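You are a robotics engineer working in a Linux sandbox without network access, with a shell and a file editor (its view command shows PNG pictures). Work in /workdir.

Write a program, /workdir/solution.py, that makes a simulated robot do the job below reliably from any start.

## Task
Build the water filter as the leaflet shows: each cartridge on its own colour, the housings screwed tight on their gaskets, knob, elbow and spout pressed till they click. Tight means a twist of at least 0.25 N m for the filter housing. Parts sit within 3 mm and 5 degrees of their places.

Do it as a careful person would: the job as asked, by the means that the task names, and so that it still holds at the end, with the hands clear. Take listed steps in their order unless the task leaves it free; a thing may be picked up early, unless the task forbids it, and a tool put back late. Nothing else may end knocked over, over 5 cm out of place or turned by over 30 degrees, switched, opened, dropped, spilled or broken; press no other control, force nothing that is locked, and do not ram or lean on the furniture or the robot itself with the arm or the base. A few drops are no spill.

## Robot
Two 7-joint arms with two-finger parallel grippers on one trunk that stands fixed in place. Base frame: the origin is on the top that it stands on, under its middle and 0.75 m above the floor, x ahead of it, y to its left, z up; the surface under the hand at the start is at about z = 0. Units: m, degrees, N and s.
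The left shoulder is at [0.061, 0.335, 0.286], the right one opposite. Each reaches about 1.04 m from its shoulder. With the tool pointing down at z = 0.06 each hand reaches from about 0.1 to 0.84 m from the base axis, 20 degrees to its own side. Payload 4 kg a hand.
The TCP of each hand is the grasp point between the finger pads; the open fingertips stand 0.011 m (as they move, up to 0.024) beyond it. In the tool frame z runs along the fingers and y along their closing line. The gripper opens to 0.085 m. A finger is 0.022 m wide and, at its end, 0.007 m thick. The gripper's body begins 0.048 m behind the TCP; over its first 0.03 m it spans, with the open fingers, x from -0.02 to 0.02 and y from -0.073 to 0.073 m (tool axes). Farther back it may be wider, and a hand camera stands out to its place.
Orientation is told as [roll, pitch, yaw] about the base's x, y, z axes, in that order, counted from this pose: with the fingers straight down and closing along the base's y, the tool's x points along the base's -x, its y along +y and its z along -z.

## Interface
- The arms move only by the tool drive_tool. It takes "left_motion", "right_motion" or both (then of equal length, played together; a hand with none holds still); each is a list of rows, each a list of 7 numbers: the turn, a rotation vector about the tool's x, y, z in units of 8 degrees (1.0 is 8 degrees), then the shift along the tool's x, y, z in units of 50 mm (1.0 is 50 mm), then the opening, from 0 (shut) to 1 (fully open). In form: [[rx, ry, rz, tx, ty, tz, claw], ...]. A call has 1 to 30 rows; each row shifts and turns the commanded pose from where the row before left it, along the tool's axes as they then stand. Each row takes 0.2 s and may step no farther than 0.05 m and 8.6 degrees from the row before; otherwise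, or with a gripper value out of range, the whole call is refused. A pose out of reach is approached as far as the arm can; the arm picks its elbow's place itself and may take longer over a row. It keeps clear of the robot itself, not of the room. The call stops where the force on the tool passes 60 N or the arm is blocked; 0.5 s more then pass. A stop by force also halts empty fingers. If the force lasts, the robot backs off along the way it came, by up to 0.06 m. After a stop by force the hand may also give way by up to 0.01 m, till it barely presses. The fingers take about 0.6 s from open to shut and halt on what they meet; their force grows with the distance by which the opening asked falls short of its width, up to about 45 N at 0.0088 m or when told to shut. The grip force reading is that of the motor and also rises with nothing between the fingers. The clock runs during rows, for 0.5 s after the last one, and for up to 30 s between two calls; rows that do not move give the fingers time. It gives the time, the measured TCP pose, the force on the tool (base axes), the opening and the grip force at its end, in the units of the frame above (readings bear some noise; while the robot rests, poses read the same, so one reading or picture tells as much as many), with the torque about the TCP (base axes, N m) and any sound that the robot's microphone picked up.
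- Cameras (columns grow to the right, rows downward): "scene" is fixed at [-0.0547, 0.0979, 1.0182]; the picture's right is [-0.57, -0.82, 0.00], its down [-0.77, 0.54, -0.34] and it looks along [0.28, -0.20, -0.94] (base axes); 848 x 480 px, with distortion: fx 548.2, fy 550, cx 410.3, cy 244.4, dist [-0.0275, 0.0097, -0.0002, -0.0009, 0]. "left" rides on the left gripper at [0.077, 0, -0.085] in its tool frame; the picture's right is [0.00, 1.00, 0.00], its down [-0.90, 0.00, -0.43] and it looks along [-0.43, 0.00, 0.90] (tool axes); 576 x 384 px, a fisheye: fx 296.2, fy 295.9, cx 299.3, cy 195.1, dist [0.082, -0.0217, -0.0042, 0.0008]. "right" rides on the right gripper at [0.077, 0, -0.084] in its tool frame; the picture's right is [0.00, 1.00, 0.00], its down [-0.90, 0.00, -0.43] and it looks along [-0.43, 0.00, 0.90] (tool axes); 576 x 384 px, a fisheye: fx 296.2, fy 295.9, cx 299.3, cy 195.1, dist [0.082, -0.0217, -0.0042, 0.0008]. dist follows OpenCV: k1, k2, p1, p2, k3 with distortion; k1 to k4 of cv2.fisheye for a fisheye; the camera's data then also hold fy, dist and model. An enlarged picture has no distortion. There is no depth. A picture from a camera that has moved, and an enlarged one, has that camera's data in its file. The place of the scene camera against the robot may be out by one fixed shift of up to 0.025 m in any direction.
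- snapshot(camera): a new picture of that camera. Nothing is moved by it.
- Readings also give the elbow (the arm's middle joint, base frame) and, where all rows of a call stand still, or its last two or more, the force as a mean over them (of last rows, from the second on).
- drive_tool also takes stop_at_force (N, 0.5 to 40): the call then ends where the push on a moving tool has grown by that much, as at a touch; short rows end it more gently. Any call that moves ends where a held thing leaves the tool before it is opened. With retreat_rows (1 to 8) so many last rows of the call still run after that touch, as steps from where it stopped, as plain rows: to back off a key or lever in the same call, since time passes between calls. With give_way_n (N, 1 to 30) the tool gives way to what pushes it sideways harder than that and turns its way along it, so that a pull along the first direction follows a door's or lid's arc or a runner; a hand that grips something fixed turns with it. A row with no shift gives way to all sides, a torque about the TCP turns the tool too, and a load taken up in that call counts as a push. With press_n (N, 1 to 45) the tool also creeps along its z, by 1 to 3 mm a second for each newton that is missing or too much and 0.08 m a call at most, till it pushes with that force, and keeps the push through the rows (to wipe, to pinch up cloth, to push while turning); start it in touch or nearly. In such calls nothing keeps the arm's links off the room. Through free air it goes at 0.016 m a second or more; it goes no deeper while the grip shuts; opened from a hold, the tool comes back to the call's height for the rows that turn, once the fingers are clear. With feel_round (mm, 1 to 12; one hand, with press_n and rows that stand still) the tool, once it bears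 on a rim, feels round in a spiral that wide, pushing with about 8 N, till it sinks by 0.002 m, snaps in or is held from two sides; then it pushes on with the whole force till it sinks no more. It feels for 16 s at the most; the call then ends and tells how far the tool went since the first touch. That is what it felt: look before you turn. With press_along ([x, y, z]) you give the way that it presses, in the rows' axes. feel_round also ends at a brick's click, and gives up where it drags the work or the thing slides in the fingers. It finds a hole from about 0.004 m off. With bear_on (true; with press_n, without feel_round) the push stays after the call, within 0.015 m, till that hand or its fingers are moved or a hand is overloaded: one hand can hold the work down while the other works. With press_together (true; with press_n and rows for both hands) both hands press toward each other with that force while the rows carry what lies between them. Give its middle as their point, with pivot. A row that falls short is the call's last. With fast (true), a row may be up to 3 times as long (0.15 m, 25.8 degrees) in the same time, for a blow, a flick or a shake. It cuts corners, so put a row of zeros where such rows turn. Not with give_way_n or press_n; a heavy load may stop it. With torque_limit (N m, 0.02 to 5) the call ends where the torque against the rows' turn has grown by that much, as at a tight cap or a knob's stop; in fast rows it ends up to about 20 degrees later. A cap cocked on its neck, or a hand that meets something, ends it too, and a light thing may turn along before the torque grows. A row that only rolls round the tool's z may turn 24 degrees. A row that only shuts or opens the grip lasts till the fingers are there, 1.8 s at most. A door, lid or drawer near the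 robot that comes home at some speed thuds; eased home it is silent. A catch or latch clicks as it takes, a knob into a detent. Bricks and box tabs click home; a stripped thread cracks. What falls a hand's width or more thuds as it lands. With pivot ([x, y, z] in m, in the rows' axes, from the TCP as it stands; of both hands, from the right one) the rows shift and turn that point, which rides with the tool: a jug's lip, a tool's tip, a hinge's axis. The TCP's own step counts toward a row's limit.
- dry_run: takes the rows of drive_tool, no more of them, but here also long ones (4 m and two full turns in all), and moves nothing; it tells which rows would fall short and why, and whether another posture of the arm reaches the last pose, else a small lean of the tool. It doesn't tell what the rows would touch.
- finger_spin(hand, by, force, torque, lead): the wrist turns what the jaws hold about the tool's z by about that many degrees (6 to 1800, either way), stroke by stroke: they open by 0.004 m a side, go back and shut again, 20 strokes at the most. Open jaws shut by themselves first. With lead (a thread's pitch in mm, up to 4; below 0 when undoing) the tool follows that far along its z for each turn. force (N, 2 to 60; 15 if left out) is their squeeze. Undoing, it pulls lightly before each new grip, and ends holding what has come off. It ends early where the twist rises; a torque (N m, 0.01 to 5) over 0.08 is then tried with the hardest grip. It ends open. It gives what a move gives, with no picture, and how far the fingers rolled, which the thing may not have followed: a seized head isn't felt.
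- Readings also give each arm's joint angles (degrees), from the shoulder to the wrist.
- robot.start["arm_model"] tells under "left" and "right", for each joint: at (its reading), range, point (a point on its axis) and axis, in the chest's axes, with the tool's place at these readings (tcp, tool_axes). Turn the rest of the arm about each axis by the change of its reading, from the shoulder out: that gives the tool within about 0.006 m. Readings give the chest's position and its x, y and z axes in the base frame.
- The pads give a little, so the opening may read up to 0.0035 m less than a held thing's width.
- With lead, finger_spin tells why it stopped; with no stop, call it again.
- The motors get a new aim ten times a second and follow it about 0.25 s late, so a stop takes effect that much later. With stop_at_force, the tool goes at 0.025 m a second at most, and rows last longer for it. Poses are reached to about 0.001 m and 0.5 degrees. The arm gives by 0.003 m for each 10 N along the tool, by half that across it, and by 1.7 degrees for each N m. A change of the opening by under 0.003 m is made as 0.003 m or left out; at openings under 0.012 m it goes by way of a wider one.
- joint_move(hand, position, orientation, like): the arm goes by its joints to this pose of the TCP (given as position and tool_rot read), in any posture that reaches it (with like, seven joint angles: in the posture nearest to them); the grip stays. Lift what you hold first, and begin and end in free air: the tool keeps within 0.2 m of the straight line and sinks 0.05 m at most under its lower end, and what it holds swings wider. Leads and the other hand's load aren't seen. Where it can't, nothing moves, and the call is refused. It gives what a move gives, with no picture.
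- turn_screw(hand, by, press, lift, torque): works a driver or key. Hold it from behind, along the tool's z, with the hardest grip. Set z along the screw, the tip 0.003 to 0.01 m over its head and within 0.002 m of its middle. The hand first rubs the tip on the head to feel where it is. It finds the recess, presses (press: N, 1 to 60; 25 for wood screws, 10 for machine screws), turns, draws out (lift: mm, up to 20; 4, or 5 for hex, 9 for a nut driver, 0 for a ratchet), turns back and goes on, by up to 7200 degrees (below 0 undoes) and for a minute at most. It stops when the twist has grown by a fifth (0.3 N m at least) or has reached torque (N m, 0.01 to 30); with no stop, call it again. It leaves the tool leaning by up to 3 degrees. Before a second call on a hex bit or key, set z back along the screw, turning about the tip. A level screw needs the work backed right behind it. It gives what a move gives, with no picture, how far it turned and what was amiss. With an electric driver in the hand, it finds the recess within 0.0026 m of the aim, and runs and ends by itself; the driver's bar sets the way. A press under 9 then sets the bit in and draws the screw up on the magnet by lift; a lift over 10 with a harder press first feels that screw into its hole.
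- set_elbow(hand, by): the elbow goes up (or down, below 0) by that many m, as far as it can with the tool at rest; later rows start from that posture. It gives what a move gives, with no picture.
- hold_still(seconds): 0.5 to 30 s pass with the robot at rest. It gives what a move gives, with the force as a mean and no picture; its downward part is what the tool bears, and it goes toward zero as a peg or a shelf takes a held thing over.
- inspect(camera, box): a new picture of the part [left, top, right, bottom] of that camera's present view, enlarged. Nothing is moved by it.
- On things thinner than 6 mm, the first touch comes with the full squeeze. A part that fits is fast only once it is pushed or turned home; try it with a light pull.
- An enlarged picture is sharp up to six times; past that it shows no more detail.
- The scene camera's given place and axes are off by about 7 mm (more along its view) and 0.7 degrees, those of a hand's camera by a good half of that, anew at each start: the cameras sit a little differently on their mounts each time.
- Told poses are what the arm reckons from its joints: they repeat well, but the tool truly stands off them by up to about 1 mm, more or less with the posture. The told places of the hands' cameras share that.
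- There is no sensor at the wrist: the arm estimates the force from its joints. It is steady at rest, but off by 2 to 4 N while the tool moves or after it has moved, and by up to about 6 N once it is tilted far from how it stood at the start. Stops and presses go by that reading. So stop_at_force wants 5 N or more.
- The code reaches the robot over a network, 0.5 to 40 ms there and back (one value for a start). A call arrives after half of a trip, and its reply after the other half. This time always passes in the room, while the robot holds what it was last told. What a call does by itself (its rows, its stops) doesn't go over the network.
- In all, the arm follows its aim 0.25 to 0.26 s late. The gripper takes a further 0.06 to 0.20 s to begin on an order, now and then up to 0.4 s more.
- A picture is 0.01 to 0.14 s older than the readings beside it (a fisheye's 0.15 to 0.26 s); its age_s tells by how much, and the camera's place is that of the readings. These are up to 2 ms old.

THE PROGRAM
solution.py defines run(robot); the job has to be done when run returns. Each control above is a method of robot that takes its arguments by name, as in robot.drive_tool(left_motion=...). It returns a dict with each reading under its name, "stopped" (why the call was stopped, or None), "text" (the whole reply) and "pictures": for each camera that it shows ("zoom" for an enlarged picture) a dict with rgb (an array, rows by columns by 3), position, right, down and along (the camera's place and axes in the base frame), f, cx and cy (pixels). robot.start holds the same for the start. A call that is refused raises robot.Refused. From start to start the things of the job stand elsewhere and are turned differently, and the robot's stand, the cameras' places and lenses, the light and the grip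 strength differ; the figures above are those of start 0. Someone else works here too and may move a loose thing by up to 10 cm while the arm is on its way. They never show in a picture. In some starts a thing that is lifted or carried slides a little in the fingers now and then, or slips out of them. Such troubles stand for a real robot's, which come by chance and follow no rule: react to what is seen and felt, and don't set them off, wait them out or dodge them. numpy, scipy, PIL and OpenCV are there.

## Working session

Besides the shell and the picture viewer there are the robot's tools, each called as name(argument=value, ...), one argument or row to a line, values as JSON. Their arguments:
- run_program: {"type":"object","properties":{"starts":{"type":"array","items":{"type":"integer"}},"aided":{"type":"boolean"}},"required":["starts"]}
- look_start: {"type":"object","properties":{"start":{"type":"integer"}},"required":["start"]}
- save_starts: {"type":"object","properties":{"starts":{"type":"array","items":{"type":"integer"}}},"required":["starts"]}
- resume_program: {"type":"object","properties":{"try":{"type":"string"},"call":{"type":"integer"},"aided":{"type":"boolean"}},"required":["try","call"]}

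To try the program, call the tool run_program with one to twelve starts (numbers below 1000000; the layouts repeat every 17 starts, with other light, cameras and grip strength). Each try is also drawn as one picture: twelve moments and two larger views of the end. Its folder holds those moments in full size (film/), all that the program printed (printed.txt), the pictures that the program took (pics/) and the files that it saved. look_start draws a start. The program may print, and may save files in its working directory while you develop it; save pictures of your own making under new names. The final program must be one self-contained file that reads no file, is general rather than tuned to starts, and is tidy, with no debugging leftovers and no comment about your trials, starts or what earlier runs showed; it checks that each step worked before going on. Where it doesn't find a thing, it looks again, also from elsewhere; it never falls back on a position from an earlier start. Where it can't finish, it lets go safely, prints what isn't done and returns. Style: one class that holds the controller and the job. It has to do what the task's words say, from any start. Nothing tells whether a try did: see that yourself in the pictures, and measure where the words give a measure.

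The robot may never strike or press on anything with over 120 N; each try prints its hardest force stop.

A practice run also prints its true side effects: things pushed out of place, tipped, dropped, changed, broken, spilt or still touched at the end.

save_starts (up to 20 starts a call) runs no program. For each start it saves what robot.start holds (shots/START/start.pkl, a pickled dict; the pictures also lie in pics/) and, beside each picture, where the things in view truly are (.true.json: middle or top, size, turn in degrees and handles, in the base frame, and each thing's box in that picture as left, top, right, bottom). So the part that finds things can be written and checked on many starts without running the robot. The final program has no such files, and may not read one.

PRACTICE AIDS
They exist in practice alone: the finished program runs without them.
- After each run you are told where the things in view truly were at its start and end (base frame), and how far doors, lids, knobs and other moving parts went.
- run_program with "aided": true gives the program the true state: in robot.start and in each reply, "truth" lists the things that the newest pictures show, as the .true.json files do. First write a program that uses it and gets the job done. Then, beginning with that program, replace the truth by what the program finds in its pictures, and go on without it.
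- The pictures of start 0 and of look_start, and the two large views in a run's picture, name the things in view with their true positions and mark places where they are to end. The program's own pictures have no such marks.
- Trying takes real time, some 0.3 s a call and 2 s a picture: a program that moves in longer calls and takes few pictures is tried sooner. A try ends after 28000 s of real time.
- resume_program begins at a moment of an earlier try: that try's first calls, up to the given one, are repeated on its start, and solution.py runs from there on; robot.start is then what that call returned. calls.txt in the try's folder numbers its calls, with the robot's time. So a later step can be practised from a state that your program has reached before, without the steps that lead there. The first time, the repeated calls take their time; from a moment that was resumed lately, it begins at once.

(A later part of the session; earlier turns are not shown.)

```bash
cd /workdir; sed -n 401,780p src/e_job.py
```

```text
                                      for view, error in zip(views, unknowns[12:].reshape(-1, 3))]

        sigma = [*[0.003] * 3, *[0.008] * 3, 0.005, 0.005, 0.0007, 0.002, 0.002, 0.02, *[0.0003] * 3 * len(views)]
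        spans = np.geomspace([0.001] * 2 + [0.008] * len(views), [0.0004] * 2 + [0.0007] * len(views), 11)
        unknowns = adjust(sights + [(view, BASE.wires) for view in views], place, sigma, spans)
        self.mounts[hand] = moved(mount, unknowns[:6])
        self.move_base(moved(self.base.pose, unknowns[6:12]))
        for view in views:
            view.camera = view.tool @ self.mounts[hand]
        if min(match([view], BASE.wires, self.base.pose, 0.002)[0] for view in views[1:]) < 0.3:
            raise RuntimeError(f"the {hand} camera's views of the base don't agree")
        self.neck_colours = [colour_at(views[-1], placed(self.base.pose @ neck, ring(0.031, 0.01))[:, :3])
                             for neck in NECKS]

    def follow(self, thing, view, reach=0.01):
        """Measures a resting thing afresh, and tells whether it shows within reach of where it was."""
        kind, centre = thing.kind, shift(*middle(thing.kind, thing.pose))
        spins = np.array([0] if kind.round and lean(thing.pose) < 30 or thing is self.base else [0, -8, 8])
        around = (shift(*lattice((-reach, -reach, 0), (reach, reach, 0), 0.002).T)[:, None]
                  @ centre @ turn(Z, spins) @ inv(centre) @ thing.pose)
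        wires, sigma = outline(kind, thing.pose), (0.003, 0.003, *play(kind, thing.pose), 5)
        wires = wires[in_picture(view, apply(thing.pose, wires[:, :3]))]
        guesses = [(thing.pose, (0.001, 0.001, 0.0003, 0.1, 0.1, 0.5))] * (thing is self.base) + [(around, sigma)]
        score, pose = best_fit([self.veiled(view, thing)], wires, guesses)
        if score:
            thing.pose = pose
            self.move_base(self.base.pose)
        return score > 0

    def follow_load(self, view):
        """Measures how the held thing sits in the fingers; it may have slid down or swung between them."""
        thing, view = self.load, self.veiled(view, self.load)
        view.camera, down = self.mounts[thing.hand], -view.tool[2, :3]
        points = np.vstack(thing.kind.pieces)
        pinch = points[norm(apply(thing.grip, points) - (fingertip(thing.width) - 0.008) * Z, axis=1).argmin()]
        if thing.kind is GASKET:
            slips, sigmas = turn(X, np.arange(-15, 16, 3)), 2 * [(0.001, 0.0005, 0.0002, 4, 1.5, 2)]
        else:
            slips = shift(*np.outer(np.arange(-0.002, 0.021, 0.002), down).T)
            sigmas = (0.0005, 0.0005, 0.0005, 0.5, 1, 0.5), (0.001, 0.0005, 0.002, 1, 2, 1)
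        pivot = shift(*apply(thing.grip, pinch))
        slipped = pivot @ slips[:, None] @ turn(Y, np.arange(-16, 17, 2)) @ inv(pivot) @ thing.grip
        score, grip = best_fit([view], outline(thing.kind), zip((thing.grip, slipped), sigmas), pinch)
        if score:
            thing.grip, thing.pose = grip, view.tool @ grip
        return score > 0

    def forget(self, thing):
        self.things = [other for other in self.things if other is not thing]
        self.lost.append(thing)

    def examine(self, thing, hand, seat):
        """Looks at the base and at a part that was let go over a seat: in its socket, or else somewhere near."""
        kind = thing.kind
        view = self.look(hand, middle(kind, thing.pose), 0.07 + 0.3 * kind.top)
        self.follow(self.base, view, 0.006)
        socket = self.base.pose @ seat
        if kind is GASKET:
            astray = socket @ turn(Z, np.arange(0, 360, 30)[:, None]) @ lifts(kind)[3:-2] @ turn(Y, 9)
        else:
            astray = shift(z=-self.offset(thing, seat)[2, 3]) @ lifts(kind) @ thing.pose
        score, pose = best_fit([self.veiled(view, thing)], kind.wires, [
            (socket @ lifts(kind), (0.0005, 0.0005, 0.002, 2, 2, 4)), (astray, (0.002, 0.002, 0.002, 3, 3, 4))])
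        if not score:
            self.forget(thing)
            raise RuntimeError(f"the {kind.name} doesn't show on its seat")
        thing.pose = pose

    # ------------------------------------------------------------ handling

    def holds(self, hand, width):
        return -0.004 < self.state[hand + "_gripper_width"] - width < 0.003

    def straddle(self, thing, hand, grasp, width):
        """Brings the open fingers down round a thing, looking at it before and after."""
        kind = thing.kind
        top = body(kind, thing.pose)[:, 2].max()
        lift = shift(z=top + 0.015 - apply(thing.pose @ grasp, hand_cloud(width))[:, 2].min())
        self.travel(hand, lift @ thing.pose @ grasp)
        self.set_fingers(hand, width + kind.room)
        for above, reach in ((True, 0.012), (False, 0.004)):
            if not self.follow(thing, self.look(hand, middle(kind, thing.pose), kind.radius + 0.02), reach):
                self.forget(thing)
                raise RuntimeError(f"the {kind.name} isn't where it was")
            self.settle(hand, (lift if above else UPRIGHT) @ thing.pose @ grasp)
            if above:
                self.lower(hand, thing.pose @ grasp)

    def pick(self, plan):
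        thing, hand, kind = plan.thing, plan.hand, plan.thing.kind
        self.straddle(thing, hand, plan.grasp, plan.width)
        if kind is GASKET:  # the fingertips go down to what it lies on
            self.drive(hand, shift(z=-0.002) @ self.tool(hand), step=0.001, stop_at_force=6)
        self.set_fingers(hand, kind.squeeze)
        if not self.holds(hand, plan.width):
            self.failed_poses.append(self.tool(hand))
            self.set_fingers(hand, plan.width + kind.room)
            self.forget(thing)
            raise RuntimeError("the fingers missed it")
        grip = inv(self.tool(hand)) @ thing.pose
        off = apply(grip, plan.grasp[:3, 3])
        thing.grip = shift(y=-off[1], z=-off[2] - 0.0006 if kind is GASKET else 0) @ grip
        thing.hand, thing.width, thing.origin, thing.misses, self.load = hand, plan.width, thing.pose, 0, thing
        if self.drive(hand, shift(z=0.03) @ self.tool(hand), step=0.005, stop_at_force=20):
            self.release()
            raise RuntimeError("it doesn't come up")
        if kind.stem and lean(thing.origin) < 10 and thing.origin[2, 3] < 0.01:
            holder = apply(thing.origin, HOLDER)
            np.maximum.at(self.ground, cells(holder), holder[:, 2])

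    def release(self):
        thing, self.load = self.load, None
        self.set_fingers(thing.hand, thing.width + thing.kind.room)

    def best_spin(self, goal):
        """How the held thing, if it is round, is best turned about its axis to be put at a pose."""
        thing = self.load
        spins = turn(Z, np.arange(0, 360, 5) if thing.kind.round else np.zeros(1))
        cost = self.strain(thing.hand, goal @ spins @ inv(thing.grip), thing.width, self.relief(thing, goal))
        if not np.isfinite(cost.min()):
            raise RuntimeError(f"the {thing.kind.name} can't be put there as it is held")
        return spins[cost.argmin()]

    def set_down(self, pose):
        """Puts the held thing down on the table or a tray."""
        thing, hand = self.load, self.load.hand
        self.travel(hand, shift(z=0.03) @ pose @ inv(thing.grip))
        self.follow_load(self.look(hand, middle(thing.kind, thing.pose), thing.kind.radius + 0.02))
        self.settle(hand, shift(z=0.025) @ pose @ inv(thing.grip))
        self.lower(hand, shift(z=0.006) @ pose @ inv(thing.grip))
        self.drive(hand, shift(z=-0.002) @ pose @ inv(thing.grip), step=0.001, stop_at_force=6)
        self.release()

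    def offset(self, thing, seat):
        """A thing's pose as seen from a seat."""
        return inv(self.base.pose @ seat) @ thing.pose

    def insert(self, seat):
        """Lines the held part up over its seat, lets it in and, if it snaps, presses it home."""
        thing, hand, kind = self.load, self.load.hand, self.load.kind
        spin = self.best_spin(self.base.pose @ seat @ shift(z=kind.mouth if kind is GASKET else kind.home))

        def tool_at(height):
            return self.base.pose @ seat @ shift(z=height) @ spin @ inv(thing.grip)

        self.travel(hand, tool_at(kind.hover))
        for height, radius in ((kind.hover, 0.11), (kind.mouth + 0.007, 0.07)):
            if height < kind.hover:
                self.lower(hand, tool_at(height))
            centre = apply(self.base.pose @ seat, (DECK + middle(kind, thing.pose)[2]) / 2 * Z)
            view = self.look(hand, centre, radius + 0.3 * kind.top)
            if not self.follow_load(view):
                raise RuntimeError(f"the {kind.name} doesn't show in the hand")
            if not self.follow(self.base, view, 0.006) and in_picture(view, apply(self.base.pose @ seat, DECK * Z)):
                self.find_base(hand, self.base.pose[:3, 3])
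                raise RuntimeError("the base has moved")
            self.settle(hand, tool_at(height))
        if kind is GASKET:
            self.hook(hand, self.base.pose @ seat @ shift(z=RIM), tool_at(RIM))
        else:
            self.let_in(seat, tool_at)
        self.release()
        self.rise(hand, 0.03)
        self.examine(thing, hand, seat)

    def let_in(self, seat, tool_at):
        """Lowers the held part into its socket, feeling for that if it stops on the rim."""
        thing, hand, kind = self.load, self.load.hand, self.load.kind
        bottom = THREAD_START if kind is HOUSING else kind.home

        def outside():
            return self.offset(thing, seat)[2, 3] > (kind.mouth + bottom) / 2

        self.sounds, felt = "", ""
        self.drive(hand, tool_at(bottom - 0.001), step=0.001, stop_at_force=7)
        if outside():
            felt = self.rows(hand, np.zeros((2, 6)), press_n=10, feel_round=4,
                             press_along=(-self.tool(hand)[2, :3]).tolist()) or ""
        if kind.snaps and ("sank" in felt or not outside()):
            thing.fast = self.press(hand, tool_at(bottom - 0.004)[2, 3])
        if outside() and not thing.fast and not (kind is HOUSING and "sank" in felt):
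            self.rise(hand, 0.025)
            raise RuntimeError(f"the {kind.name} doesn't go in")

    def hook(self, hand, rim, level):
        """Dips the gasket's far side behind a neck's rim and draws it up to the neck, so that it can drop over it.

        At the tool pose level the gasket would lie right on the rim.
        """
        near = rim @ turn(Z, heading((inv(rim) @ level)[:3, 3])) @ shift(x=0.024)
        for along, height in ((-0.0012, 0.0035), (-0.0012, 0.0015), (0.001, 0.001), (0.001, -0.001)):
            self.drive(hand, near @ shift(x=along, z=height) @ turn(Y, -4.5) @ inv(near) @ level, step=0.002)

    def press(self, hand, floor):
        """Pushes straight down, harder and harder, till something clicks; then takes the push off again."""
        def push():
            return self.state[hand + "_contact_force"][2]

        for _ in range(25):
            if "snap" in self.sounds or "click" in self.sounds or push() > 50 or self.tool(hand)[2, 3] < floor:
                break
            if self.drive(hand, shift(z=-0.0018) @ self.tool(hand), step=0.001):
                break
        for _ in range(4):
            if push() > 7:
                self.rise(hand, push() / 3500)
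        return "snap" in self.sounds or "click" in self.sounds

    def push_home(self, thing, seat):
        """Presses on a part's top with the shut fingertips."""
        kind = thing.kind
        tips = shift(z=kind.top) @ turn(Z, ROUND) @ turn(Y, np.array([[0], [-12], [12]])) @ DOWN @ shift(z=-fingertip(0))
        relief = self.relief(thing, thing.pose)
        hand, style, spin = self.cheapest([self.strain(hand, thing.pose @ tips, 0, relief) for hand in HANDS])
        tip = tips[style, spin]
        self.travel(hand, shift(z=0.02) @ thing.pose @ tip)
        self.set_fingers(hand, 0)
        self.examine(thing, hand, seat)
        self.settle(hand, shift(z=0.008) @ thing.pose @ tip)
        self.sounds = ""
        self.drive(hand, shift(z=-0.003) @ thing.pose @ tip, step=0.001, stop_at_force=7)
        thing.fast |= self.press(hand, self.tool(hand)[2, 3] - 0.02)
        self.rise(hand, 0.03)
        self.set_fingers(hand, 0.05)
        self.examine(thing, hand, seat)

    def strip_down(self, thing, seat):
        """Pushes a gasket that is stuck on a neck down to the deck, with a fingertip on either side of the neck."""
        opening = 0.051
        tips = turn(Z, ROUND) @ DOWN @ shift(z=-fingertip(opening))

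        def tools_at(height):
            return self.base.pose @ seat @ shift(z=height) @ tips

        relief = self.relief(thing, self.base.pose @ seat)
        hand, spin = self.cheapest([self.strain(hand, tools_at(DECK + 0.013), opening, relief) + (hand != thing.hand)
                                    + 15 * abs(tools_at(0)[:, :3, 0] @ thing.pose[:3, 2]) for hand in HANDS])
        self.travel(hand, tools_at(RIM + 0.02)[spin])
        self.set_fingers(hand, opening)
        self.examine(thing, hand, seat)
        self.settle(hand, tools_at(RIM + 0.007)[spin])
        self.drive(hand, tools_at(DECK + 0.003)[spin], step=0.002, stop_at_force=10)
        self.rise(hand, 0.04)
        self.examine(thing, hand, seat)

    def screw(self, thing, seat, sense):
        """Turns a housing from above, stroke by stroke: down till it is tight, or (sense -1) a full turn back."""
        thing.pose = frame(thing.pose[:3, 3], self.base.pose[:3, :3])
        relief, width = self.relief(thing, thing.pose), HOUSING.widths[0]
        grips = grasps(width, [0.074], [0], ROUND)[0].poses
        sweeps = thing.pose @ grips[:, None] @ turn(Z, sense * np.linspace(0, STROKE, 7))
        cost = [self.strain(hand, sweeps, width, relief).max(1) + (hand != thing.hand) / 2 for hand in HANDS]
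        hand, first = self.cheapest(cost)
        self.straddle(thing, hand, grips[first], width)
        start, thing.fast = self.tool(hand), False
        for _ in range(16 if sense > 0 else 3):
            self.call("finger_spin", hand=hand, by=sense * STROKE, force=30, lead=sense * 1000 * PITCH,
                      torque=TIGHT if sense > 0 else 2 * TIGHT)
            if self.state["stopped"]:
                thing.fast = sense > 0 and "torque asked for" in self.state["stopped"]
                break
            height = max(self.tool(hand)[2, 3] - start[2, 3], HOUSING.home - THREAD_START - 0.001)
            self.drive(hand, shift(z=height) @ start)
        self.rows(hand, np.zeros((3, 6)))
        self.rise(hand, 0.03)
        self.examine(thing, hand, seat)

    # ------------------------------------------------------------ the job

    def entered(self, thing, seat):
        """Whether a part is in its socket, if perhaps not all the way."""
        pose = self.offset(thing, seat)
        return norm(pose[:2, 3]) < 0.005 and pose[2, 3] < thing.kind.mouth - 0.001 and lean(pose) < 12

    def seated(self, thing, seat):
        pose, kind = self.offset(thing, seat), thing.kind
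        return (norm(pose[:2, 3]) < (0.005 if thing.fast else 0.003) and abs(pose[2, 3] - kind.home) < 0.003 and lean(pose) < 4.5
                and (kind.round or abs(heading(pose[:, 0])) < 4.5)
                and (thing.fast or not (kind.snaps or kind is HOUSING)))

    def candidates(self, kind, seat):
        """The loose parts that may go on a seat: for a cartridge, the one whose colour matches the neck's."""
        loose = self.loose(kind)
        if kind is not CARTRIDGE:
            return [thing for thing in loose if norm(self.offset(thing, seat)[:2, 3]) < 0.04] or loose
        first = [neck is seat for neck in NECKS].index(True)
        return min(permutations(loose), key=lambda order: sum(
            norm(thing.colour - colour) for thing, colour in zip(order, self.neck_colours[first:])))[:1]

    def attempt(self, kind, seat, tries):
        """One go at fitting a part, from whatever state the last one left."""
        if self.load and self.load.misses > 1:
            self.set_down(self.load.origin)
        if not self.load:
            self.survey()
        begun = self.entered if kind.snaps or kind is HOUSING or kind is GASKET and tries % 2 == 0 else self.seated
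        thing = self.load or next((thing for thing in self.candidates(kind, seat) if begun(thing, seat)), None)
        if not thing:
            goal = self.base.pose @ seat @ shift(z=kind.mouth if kind is GASKET else kind.home)
            plan = self.choose(self.candidates(kind, seat), goal)
            thing = plan.thing
            self.pick(plan)
            if plan.stop is not None:
                self.set_down(plan.stop @ self.best_spin(plan.stop))
                return False
        if self.load:
            self.insert(seat)
        if self.entered(thing, seat) and not self.seated(thing, seat):
            if kind is HOUSING:
                if thing.fast and self.offset(thing, seat)[2, 3] > kind.home + 0.003:  # it binds before it is down
                    self.screw(thing, seat, -1)
                self.screw(thing, seat, 1)
            elif kind is GASKET:
                self.strip_down(thing, seat)
            elif kind.snaps:
                self.push_home(thing, seat)
        if not self.seated(thing, seat):
            raise RuntimeError(f"the {kind.name} doesn't sit right")
        thing.seat = inv(self.base.pose) @ thing.pose
        wires = self.base.kind.wires
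        if kind is not GASKET:
            covered = norm(wires[:, :2] - seat[:2, 3], axis=1) < (0.026 if kind is HOUSING else 0.02)
            self.base.kind = Record(**{**vars(BASE), "wires": wires[~covered], "contrasts": [], "sure": 0.3})
        return True

    def install(self, kind, seat):
        for tries in range(10):
            try:
                if self.attempt(kind, seat, tries):
                    return
            except self.troubles as trouble:
                print(f"{kind.name}: {trouble}")
                if self.load:
                    self.load.misses += 1
        raise RuntimeError(f"the {kind.name} couldn't be fitted")

    def prepare(self, hand):
        for _ in range(3):
            try:
                self.park(HANDS[hand == "left"])
                return self.calibrate(hand)
            except self.troubles as trouble:
                print(f"{hand} camera: {trouble}")
        raise RuntimeError(f"the {hand} camera couldn't be set up")

    def withdraw(self):
        """Puts back what is still held, or else puts it down where it is, and takes both hands clear."""
        with suppress(*self.troubles):
            if self.load:
                self.set_down(self.load.origin)
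        with suppress(*self.troubles):
            if self.load:
                down = shift(z=-body(self.load.kind, self.load.pose)[:, 2].min())
                self.drive(self.load.hand, down @ self.tool(self.load.hand), step=0.005, stop_at_force=8)
                self.release()
        for hand in HANDS:
            with suppress(*self.troubles):
                self.park(hand)

    def build(self):
        try:
            for hand in HANDS:
                self.prepare(hand)
            while self.steps:
                self.install(*self.steps[0])
                self.steps.pop(0)
        except RuntimeError as trouble:
            print(f"Stopped, as {trouble}. Not done:", ", ".join(kind.name for kind, _ in self.steps))
        self.withdraw()


def run(robot):
    FilterBuilder(robot).build()
```

```bash
cd /workdir; cat dev/debug.py; cat dev/mk.sh; cat dev/tools.py; cat dev/ed.py; cat dev/lg.sh; cat dev/r.sh
```

```text
# ======== development logging ========
import re as _re, base64 as _b64, zlib as _zl, pickle as _pk, traceback as _tb, time as _tm
np.set_printoptions(precision=4, suppress=True, linewidth=250)
_LOG = open('log.txt', 'w'); _S = Record(n=0, last='', name='', job=None, fits=[], pics=0)
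def _p(*a): print('%6.1f' % _S.job.state['time_s'], *a, file=_LOG, flush=True)
def _ps(p): return '(%.1f %.1f %.1f|%.1f %.1f %.1f)' % (*p[:3, 3] * 1e3, *Rotation.from_matrix(p[:3, :3]).as_rotvec(degrees=True))
def _draw(view, model, pose, text):
    im = view.rgb[:, :, ::-1].astype(np.uint8).copy(); q = project(view, model, inv(view.camera) @ pose)
    for u in q.at[0][q.seen[0]]: cv2.circle(im, (int(u[0] * 16), int(u[1] * 16)), 16, (0, 255, 255), -1, cv2.LINE_AA, 4)
    _S.n += 1; cv2.putText(im, '%d %s' % (_S.n, text), (5, 22), 0, .7, (255, 255, 255), 2); cv2.imwrite('fit%03d.jpg' % _S.n, im)
_bf = best_fit
def best_fit(views, model, guesses, pivot=None):
    view = views[-1]; guesses = list(guesses); s, p = out = _bf(views, model, guesses, pivot); name = _S.name; poses = guesses[0][0]
    if p is None: p = poses.reshape(-1, 4, 4)[len(poses.reshape(-1,4,4))//2]
    if len(model) < 9: return out
    _draw(view, model, p, '%s %.2f' % (name, s)); _S.prev = _S.last; _S.last = '#%d %.2f' % (_S.n, s)
    _S.fits.append(dict(n=_S.n, pic=view.pic, name=name, camera=view.camera, tool=view.tool, pose=p, score=s, veil=cv2.imencode('.png', np.uint16(np.minimum(view.veil, 6) * 1e4))[1], model=model.astype(np.float32), prior=poses.reshape(-1,4,4)[len(poses.reshape(-1,4,4))//2]))
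    return out
def _wrap(name, before=None, after=None):
    f = getattr(FilterBuilder, name)
    def g(self, *a, **k):
        _S.job = self; c = before(self, *a, **k) if before else None
        r = f(self, *a, **k)
        if after: after(self, r, c, *a, **k)
        return r
    setattr(FilterBuilder, name, g)
def _call(J, r, c, control, **k):
    st = J.state; h = k.get('hand') or ('left' if 'left_motion' in k else 'right' if 'right_motion' in k else None)
    if not h: return
    ex = [l[:260] for l in st['text'].split('\n') if not l.startswith(('left', 'right', 'time_s', 'chest', 'stops so', 'stopped in'))]
    o = {a: b for a, b in k.items() if a in ('stop_at_force', 'press_n', 'feel_round')}
    _p('      .', control[0], h[0], len(k.get(h + '_motion', [])), (np.array(st[h + '_position']) * 1e3).round(1).tolist(), 'F', st[h + '_contact_force'], 'T', st[h + '_ft_torque'][2], 'w', st[h + '_gripper_width'], 'q', [round(st[h + '_joint angles'][i]) for i in (2, 6)], *o.values(), _re.sub('the force on the tool changed by as much.*', 'touch', (st['stopped'] or '').replace('stopped in ',''))[:200], *ex)
_oc = FilterBuilder.call
def _nc(J, control, **k):
    _S.job = J; rb = J.robot
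    class P:
        Refused = rb.Refused
        def __getattr__(s, n):
            def f(**kk):
                J.robot = rb; r = getattr(rb, n)(**kk); J.state.update(r); _call(J, r, None, control, **k); return r
            return f
    J.robot = P()
    try: return _oc(J, control, **k)
    finally: J.robot = rb
FilterBuilder.call = _nc
def _look(J, r, c, *a, **k): _S.pics += 1; r.pic = _S.pics
_wrap('look', after=_look)
def _nm(t): _S.name = t.kind.name; return t
_wrap('follow', lambda J, t, *a: _nm(t).pose, lambda J, r, c, t, *a: _p('   follow', t.kind.name, _S.last, r, 'd', _ps(frame(middle(t.kind, t.pose) - middle(t.kind, c), t.pose[:3, :3] @ c[:3, :3].T))))
_wrap('follow_load', lambda J, v: _nm(J.load).grip, lambda J, r, c, v: _p('   load', _S.last, r, 'd', _ps(frame(J.load.grip[:3, 3] - c[:3, 3], J.load.grip[:3, :3] @ c[:3, :3].T))))
_wrap('examine', lambda J, t, *a: _nm(t), after=lambda J, r, c, t, h, seat, *a: _p('   examine', _S.last, _ps(J.offset(t, seat)), 'lean %.1f' % lean(J.offset(t, seat)), t.fast))
_wrap('settle', after=lambda J, r, c, h, g, w=.0007: w < .001 and _p('      . settled', _ps(inv(g) @ J.tool(h))))
_wrap('note', after=lambda J, t, c, k, p, v: _p('  found', k.name, middle(k, p), 'lean %d' % lean(p), '%.2f' % likeness([J.veiled(v, t)], k, p), t.colour if k is CARTRIDGE else '', 'pic', v.pic))
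_wrap('locate', lambda J, t, v: _nm(t).pose, lambda J, r, c, t, v: _p('   locate', _S.last, any(t is o for o in J.things), middle(t.kind, t.pose), 'lean %.0f' % lean(t.pose), 'd', _ps(frame(middle(t.kind, t.pose) - middle(t.kind, c), t.pose[:3, :3] @ c[:3, :3].T))))
_wrap('forget', lambda J, t: _p('   forget', t.kind.name, middle(t.kind, t.pose)))
_wrap('bare_spots', after=lambda J, r, c: _p('   bare spots', np.round(r, 2).tolist()))
_wrap('calibrate', lambda J, h: J.mounts[h], lambda J, r, c, h: _p('calibrated', h, _ps(inv(c) @ J.mounts[h]), 'base', _ps(J.base.pose), np.round(np.float64(J.neck_colours), 2).tolist()))
_wrap('choose', after=lambda J, r, *a: _p('  plan', r.thing.kind.name, r.hand, 'cost %.1f tilt %d w %.3f' % (r.cost, 180 - lean(r.thing.pose @ r.grasp), r.width), middle(r.thing.kind, r.thing.pose), 'lean %d' % lean(r.thing.pose), '' if r.stop is None else 'via ' + _ps(r.stop)))
_wrap('install', lambda J, k, s: _p('INSTALL', k.name))
for _n in ('insert', 'screw', 'push_home', 'strip_down', 'find_base', 'set_down'): _wrap(_n, lambda J, *a, _n=_n, **k: _p('  ' + _n))
_wrap('press', after=lambda J, r, *a: _p('   press', r))
_print = print
def print(*a, **k):
    _print(*a, **k)
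    if 'file' not in k: _p('!!', *a)
_KINDS = {k.name: k for k in PARTS}
class _Pick(_pk.Pickler):
    def persistent_id(s, o): return next((n for n, k in [*_KINDS.items(), *enumerate([*NECKS, INLET, STEM, OUTLET])] if k is o), None) if isinstance(o, (Record, np.ndarray)) else None
    def reducer_override(s, o): return NotImplemented
class _Unp(_pk.Unpickler):
    def persistent_load(s, n): return _KINDS[n] if isinstance(n, str) else [*NECKS, INLET, STEM, OUTLET][n]
def _dump(J, *a):
    import io
    d = {k: v for k, v in vars(J).items() if k not in ('robot', 'troubles', 'install')}
    d['state'] = {k: v for k, v in J.state.items() if k != 'pictures'}; d['lenses'] = {h: {**l, 'rgb': np.zeros(l['rgb'].shape[:2], bool)} for h, l in J.lenses.items()}
    con = [(t, t.kind) for t in J.things if t is J.base]
    for t, k in con: t.kind = Record(**{**vars(k), 'contrasts': len(k.contrasts)})
    b = io.BytesIO(); _Pick(b).dump(d)
    for t, k in con: t.kind = k
    _S.states[J.state['time_s']] = _zl.compress(b.getvalue())
_S.states = {}; _wrap('attempt', _dump)
def _drop(J):
    t = J.load; _S.drop = None; _p('** DROP', t.kind.name, middle(t.kind, t.pose)); J.set_fingers(t.hand, t.width + max(t.kind.room, .012))
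    J.forget(t); J.release(); raise RuntimeError('dropped')
def _picked(J, r, c, plan):
    t = plan.thing; _S.drop = None
    if not getattr(t, 'dropped', 0) and _S.dropped.count(len(J.steps)) < 1 and _S.rng.random() < DROP.get(t.kind.name, 0):
        _S.drop = _S.rng.choice(['mid', 'mid', 'mid', 'mid', 'hover', 'low']); _S.dropped.append(len(J.steps))
_S.drop = None; _S.dropped = []; _wrap('pick', after=_picked)
_sw = FilterBuilder.swing
def _swing(J, hand, a, b):
    if _S.drop == 'mid' and J.load and J.load.hand == hand:
        _S.drop = None; _sw(J, hand, a, a + (b - a) * _S.rng.uniform(.03, 1)); _drop(J)
    _sw(J, hand, a, b)
FilterBuilder.swing = _swing
_wrap('lower', lambda J, *a: J.load and _S.drop == 'hover' and _drop(J), lambda J, *a: J.load and _S.drop == 'low' and _drop(J))
def run(robot):
    if STATE:
        import io
        J = _S.job = FilterBuilder.__new__(FilterBuilder); vars(J).update(_Unp(io.BytesIO(_zl.decompress(_b64.b64decode(STATE)))).load())
        J.robot, J.troubles = robot, (RuntimeError, robot.Refused); J.prepare = lambda h: None; J.base.kind.contrasts = BASE.contrasts[:J.base.kind.contrasts]
        _p('resumed', robot.start.get('time_s')); J.steps = J.steps[:NSTEPS]
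    else: J = _S.job = FilterBuilder(robot)
    _S.rng = np.random.default_rng(int(abs(sum(J.state['left_joint angles']) + 7 * sum(J.state['right_position'])) * 1e4) + SEED)
    inst = J.install
    def install(k, s):
        if ONLY and k.name not in ONLY: return
        try: inst(k, s)
        except RuntimeError as e:
            if not DROP: raise
            print('FAILED', e); J.withdraw()
            for q in PARTS: q.count -= J.missing(q)
    J.install = install
    try: J.build()
    except Exception: _p(_tb.format_exc()); _print('crashed')
    _p('END cpu %d' % _tm.process_time())
    _pk.dump(_S.fits, open('fits.pkl', 'wb')); _pk.dump(_S.states, open('states.pkl', 'wb'))
#!/bin/bash
# dev/mk.sh final | [DROP="dict(elbow=1)"] [SEED=n] [FROM="run time"] [NSTEPS=n] dev/mk.sh [only kinds...]
cd /workdir
if [ "$1" = final ]; then cat src/[a-e]_*.py > solution.py; else (cat src/[a-e]_*.py dev/debug.py; echo "ONLY='$*'.split(); DROP=${DROP:-dict()}; SEED=${SEED:-0}; NSTEPS=${NSTEPS:-99}"
python3 - $FROM <<'P'
import sys,pickle,base64
if len(sys.argv)<3: print('STATE=None')
else:
    S=pickle.load(open(f'runs/{sys.argv[1]}/states.pkl','rb')); t=min(S,key=lambda t:abs(t-float(sys.argv[2])))
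    print('STATE=%r'%base64.b64encode(S[t]))
    L=[l.split() for l in open(f'runs/{sys.argv[1]}/calls.txt') if l[0].isdigit()]
    print('state at',t,'calls',[l for l in L if abs(float(l[1])-t)<.3],file=sys.stderr)
P
) > solution.py; fi
python3 -c "import runpy,os;os.chdir('/tmp');runpy.run_path('/workdir/solution.py')"
import pickle,json,glob,sys,os
np.set_printoptions(precision=4,suppress=True,linewidth=200)
def load(run):
    V=pickle.load(open(f'{run}/views.pkl','rb')); out=[]
    for f,v in zip(sorted(glob.glob(f'{run}/pics/*_zoom.png')),V):
        j=json.load(open(f[:-4]+'.json')); j['rgb']=cv2.imread(f)[:,:,::-1]
        w=make_view(j,v['read']@v.get('mount',v['nominal'])); w.file=f; w.info=v; w.tool=v['read']; w.hand=v['hand']; hide_behind(w,w.tool,gripper_pieces(v['opening'])); out.append(w)
    return out
def draw(view,model,pose,im=None,col=(0,255,255),r=12):
    im=view.rgb[:,:,::-1].astype(np.uint8).copy() if im is None else im
    p=project(view,model,inv(view.camera)@pose); at,seen=p.at,p.seen
    for u in at[0][seen[0]]: cv2.circle(im,(int(u[0]*16),int(u[1]*16)),r,col,-1,cv2.LINE_AA,4)
    return im
def sheet(ims,nc,sc=1,out='pics/a.png'):
    ims=[cv2.resize(i,None,fx=sc,fy=sc,interpolation=cv2.INTER_AREA) for i in ims]
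    ims+= [ims[0]*0]*(-len(ims)%nc)
    cv2.imwrite(out,np.vstack([np.hstack(ims[i:i+nc]) for i in range(0,len(ims),nc)]))
def onplane(view,u,pose,axis,val):
    c=inv(pose)@view.camera; d=c[:3,:3]@np.append((np.array(u,float)-view.centre)/view.f,1)
    return c[:3,3]+d*(val-c[axis,3])/d[axis]
def truth(s):
    th={}
    for c in ('scene','left','right'):
        for o in json.load(open(f'/workdir/shots/{s}/pics/000_{c}.true.json'))['things']: th[(o['name'],tuple(o['centre']))]=o
    return list(th.values())
def told(f,corr=np.zeros(6)):
    j=json.load(open(f[:-4]+'.json')); j['rgb']=cv2.imread(f)[:,:,::-1]
    v=make_view(j,camera_pose(j)@moved(np.eye(4),corr)); v.file=f; return v
def fitdims(views,build,g,pose,psig,free,spans,gsig=0.002):
    """build(g)->model ; pose may be list per view"""
    K=list(free); x=np.zeros(6+len(K)); sig=np.r_[np.maximum(psig,1e-7),[gsig]*len(K)]
    def M(x): return build({**g,**{k:g[k]+d for k,d in zip(K,x[6:])}}),moved(pose,x[:6])
    for span in spans:
        J,O,W,S=[],[],[],[]
        ms=[M(x+e) for e in 1e-6*np.eye(len(x)+1,len(x),-1)]
        for v in views:
            pr=[(q.at,q.tangents,q.depth,q.seen) for q in (project(v,m,inv(v.camera)@p) for m,p in ms)]
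            at,t,d,seen=[a[0] for a in pr[0]]; u=np.flatnonzero(seen)
            if getattr(v,'mask',None) is not None: u=u[v.mask[at[u,1].astype(int),at[u,0].astype(int)]==0]
            if len(u)<5: continue
            n=t[u,::-1]*[1,-1]/norm(t[u],axis=1,keepdims=True); w=max(span*v.f/np.median(d[u]),2)
            o,wt=nearest_edges(v,at[u],n,w)
            J.append(np.array([((p[0][0][u]-at[u])*n).sum(1)/1e-6 for p in pr[1:]]).T); O.append(o); W.append(wt); S.append(np.full(len(u),w))
        J,O,W,S=map(np.concatenate,(J,O,W,S)); st=np.zeros(len(x))
        for part in (1,.7,.5,.35,.25,.25):
            tr=W/(1+((O-J@st)/(part*S))**2)**2/(0.4*S)**2
            st=np.linalg.solve(J.T@(tr[:,None]*J)+np.diag(sig**-2),J.T@(tr*O)-x/sig**2)
        x+=st
    print('share %.2f'%np.mean((W>.2)&(abs(O-J@st)<.6*S)),'pose',(x[:3]*1e3).round(2),np.degrees(x[3:6]).round(2),{k:round(float(g[k]+d)*1e3,2) for k,d in zip(K,x[6:])})
    return M(x)
def fitview(run,n):
    run='/workdir/runs/'+run
    F=next(f for f in pickle.load(open(f'{run}/fits.pkl','rb')) if f['n']==n)
    f=sorted(glob.glob(f'{run}/pics/*_zoom.png'))[F['pic']-1]
    j=json.load(open(f[:-4]+'.json')); j['rgb']=cv2.imread(f)[:,:,::-1]
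    v=make_view(j,F['camera']); v.tool=F['tool']; v.veil=cv2.imdecode(F['veil'],-1).astype(np.float32)/1e4; v.F=F; v.file=f
    return v
import re,sys
def sub(path,*pairs):
    s=open(path).read()
    for a,b in zip(pairs[::2],pairs[1::2]):
        assert s.count(a)==1,(s.count(a),a)
        s=s.replace(a,b)
    open(path,'w').write(s)
def swap(path,name,new):
    s=open(path).read(); m=re.search(r'^( *)def %s\(.*?(?=^\1def |^ *# ------|^def |^[A-Z]|\Z)'%name,s,re.S|re.M); assert m,name
    tail=re.search(r'\n+\Z',m.group(0)).group(0)
    open(path,'w').write(s[:m.start()]+(new.strip('\n')+tail if new else '')+s[m.end():])
#!/bin/bash
# dev/lg.sh RUN [from-regex] : compact log
grep -v "      \. " /workdir/runs/$1/log.txt | awk -v p="${2:-.}" '$0~p{f=1} f' | cut -c1-170
#!/bin/bash
cd /workdir; cat src/[a-e]_*.py dev/tools.py $1 > /tmp/_t.py; shift; python3 /tmp/_t.py "$@"
```

```bash
cd /workdir; mkdir -p bak; rm -rf bak/src23; cp -r src bak/src23; grep -h "left the tool" runs/0*/log.txt | cut -c1-330 | head -5; cat dev/sim.py; cat dev/rt.py; ls runs | tail -30
```

```text
turn t 112.0 [0.2778, -0.1015, 0.1392] [-0.1, 0.1, -148.0] F [-2.3, -1.6, 4.5] Tz 0.11 w 0.0 37.5 stopped in row 1 (right hand): the held thing left the tool; the commanded pose is now the 
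 233.4       . d r 6 [375.5, -82.3, 81.8] F [-0.1, 0.6, 0.0] T -0.01 w 0.0 q [0, 11] 8 stopped in row 5 (right hand): the held thing left the tool; the commanded pose is now the measured one
 283.4       . j l 0 [361.1, 227.4, 139.6] F [-0.1, -1.1, -0.6] T -0.06 w 0.0 q [2, -87] stopped (left hand): the held thing left the tool; the commanded pose is now the measured one heard: thud stopped (left hand): the held thing left the tool; the commanded pose is now the measured one
 283.4 !! gasket: stopped (left hand): the held thing left the tool; the commanded pose is now the measured one
 329.7       . j l 0 [391.0, -153.6, 119.9] F [-0.2, 0.6, 0.7] T -0.1 w 0.0041 q [-1, 30] stopped (left hand): the held thing left the tool; the commanded pose is now the measured one heard: thud stopped (left hand): the held thing left the tool; the commanded pose is now the measured one
import time
KN={k.name:k for k in PARTS}
class Mock:
    class Refused(Exception): pass
    def __init__(s,n): s.start=pickle.load(open(f'/workdir/shots/{n}/start.pkl','rb')); s.log=[]
    def put(s,hand,pose,q):
        J=s.J; return {hand+'_position':pose[:3,3].tolist(),hand+'_tool_rot':Rotation.from_matrix((pose@DOWN)[:3,:3]).as_euler('xyz',degrees=True).tolist(),hand+'_joint angles':list(q),'stopped':None,'text':''}
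    def joint_move(s,hand,position,orientation,like):
        s.log.append((hand,np.array(s.J.state[hand+'_joint angles']),np.array(like)))
        return s.put(hand,arm_forward(s.J.arms[hand],like)[2],like)
    def drive_tool(s,left_motion=None,right_motion=None,**o):
        hand='left' if left_motion else 'right'; p=s.J.tool(hand); q=np.array(s.J.state[hand+'_joint angles']); arm=s.J.arms[hand]
        for r in left_motion or right_motion:
            p=p@shift(*np.array(r[3:6])*.05)@frame((0,0,0),Rotation.from_rotvec(np.array(r[:3])*8,degrees=True).as_matrix())
        sw=np.arange(-60,61,5); Q,room=arm_inverse(arm,np.array([p]*len(sw)),sw); q=Q[norm(Q-q,axis=1).argmin()]
        return s.put(hand,p,q)
def world(s,rng):
    m=Mock(s); J=m.J=FilterBuilder(m); T=truth(s); b=[o for o in T if o['name'].endswith('base')][0]
    J.base=new_thing(BASE,shift(*b['centre'][:2])@turn(Z,b['yaw'])); J.things.append(J.base)
    J.ground=surroundings(body(BASE,J.base.pose)[:,0].max()+.012,J.base.pose[1,3])
    for o in sorted(T,key=lambda o:o.get('tilt',0)):
        k=KN.get(o['name'].split()[-1])
        if not k: continue
        P=shift(*o['centre'])@turn(Z,o['yaw'])@shift(*-middle(k,UPRIGHT))
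        if o['tilt']>45:
            tr=cKDTree(np.vstack([body(t.kind,t.pose) for t in J.things]))
            for i in range(100):
                P=shift(*o['centre'])@turn(Z,rng.uniform(0,360))@turn(Y,90)@shift(*-middle(k,UPRIGHT))
                if tr.query(body(k,P)[::5],distance_upper_bound=.02)[0].min()>.006: break
        if o['tilt']<45: P[2,3]=o['foot_top_z'][0]
        J.things.append(new_thing(k,P)); J.things[-1].colour=np.zeros(3)
    for h in HANDS:
        q=arm_inverse(J.arms[h],RESTS[h])[0]; J.state.update(m.put(h,RESTS[h],q))
    return J
def seat_it(J,t,seat):
    t.seat=seat@shift(z=t.kind.home); t.pose=J.base.pose@t.seat
def mock_pick(J,p):
    t,h=p.thing,p.hand; pts=body(t.kind,t.pose)
    lift=shift(z=pts[:,2].max()+0.015-apply(t.pose@p.grasp,hand_cloud(p.width))[:,2].min())
    J.travel(h,lift@t.pose@p.grasp); J.drive(h,t.pose@p.grasp); J.state[h+'_gripper_width']=p.width
    t.grip=inv(p.grasp); t.hand,t.width,t.origin,J.load=h,p.width,t.pose,t; J.rise(h,.03)
import zlib,io
class _Unp(pickle.Unpickler):
    def persistent_load(s,n): return KN[n] if isinstance(n,str) else [*NECKS,INLET,STEM,OUTLET][n]
def state(run,t):
    S=pickle.load(open(f'/workdir/runs/{run}/states.pkl','rb')); t=min(S,key=lambda u:abs(u-t))
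    J=FilterBuilder.__new__(FilterBuilder); vars(J).update(_Unp(io.BytesIO(zlib.decompress(S[t]))).load())
    m=Mock(0); m.J=J; J.robot=m; J.troubles=(RuntimeError,m.Refused); J.base.kind.contrasts=BASE.contrasts[:J.base.kind.contrasts]
    print('state at',t,sorted(S)); return J
def one(s,seed):
    rng=np.random.default_rng(100*seed+s); J=world(s,rng); out=[]; J.bare_spots=lambda: out.append('BARE') or []
    for kind,seat in STEPS:
        goal=J.base.pose@seat@shift(z=kind.mouth if kind is GASKET else kind.home)
        c=J.loose(kind)
        if kind in (GASKET,CARTRIDGE):
            seat_it(J,c[0],seat); continue
        for go in range(3):
            t0=time.process_time()
            try: p=J.choose(c,goal)
            except RuntimeError as e: out.append('!!'+str(e)); t=c[0]; break
            t=p.thing; msg=''; t0=time.process_time()-t0
            try:
                mock_pick(J,p); tilt=180-lean(J.tool(p.hand)); n=len(J.robot.log)
                if p.stop is None: pose=J.base.pose@seat@shift(z=kind.hover)@J.best_spin(goal)
                else: pose=shift(z=.03)@p.stop@J.best_spin(p.stop)
                tool=pose@inv(t.grip); J.travel(p.hand,tool); L=J.robot.log[n:]
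                top=max(arm_forward(J.arms[h],b)[2][2,3] for h,a,b in L)
                msg='%d>%d top %.2f'%(tilt,180-lean(tool),top)+(' via %.2f %.2f l%d'%(*p.stop[:2,3],lean(p.stop)) if p.stop is not None else '')
                if p.stop is not None: J.drive(p.hand,shift(z=-.03)@tool); t.pose=shift(z=-.03)@pose
            except RuntimeError as e: msg='!!'+str(e)
            J.load=None
            if p.cost>4 or go or '!!' in msg: out.append('[%s %s %.1f %s %ds]'%(kind.name[:2],p.hand[0],p.cost,msg,t0))
            if p.stop is None: break
        seat_it(J,t,seat); J.load=None
        for h in HANDS: J.state.update(J.robot.put(h,RESTS[h],arm_inverse(J.arms[h],RESTS[h])[0]))
    print(s,seed,*out,flush=True)
for s in map(int,sys.argv[2:]): one(s,int(sys.argv[1]))
013_start7
014_start7
015_start1
015_start3
015_start4
015_start7
016_start2
017_start3
017_start4
017_start7
018_start3
018_start4
018_start9
019_start9
020_start9
021_start12
021_start3
021_start4
021_start9
022_start4
023_start34
023_start35
023_start36
023_start37
023_start38
023_start41
023_start42
023_start46
024_start38
025_start38
```

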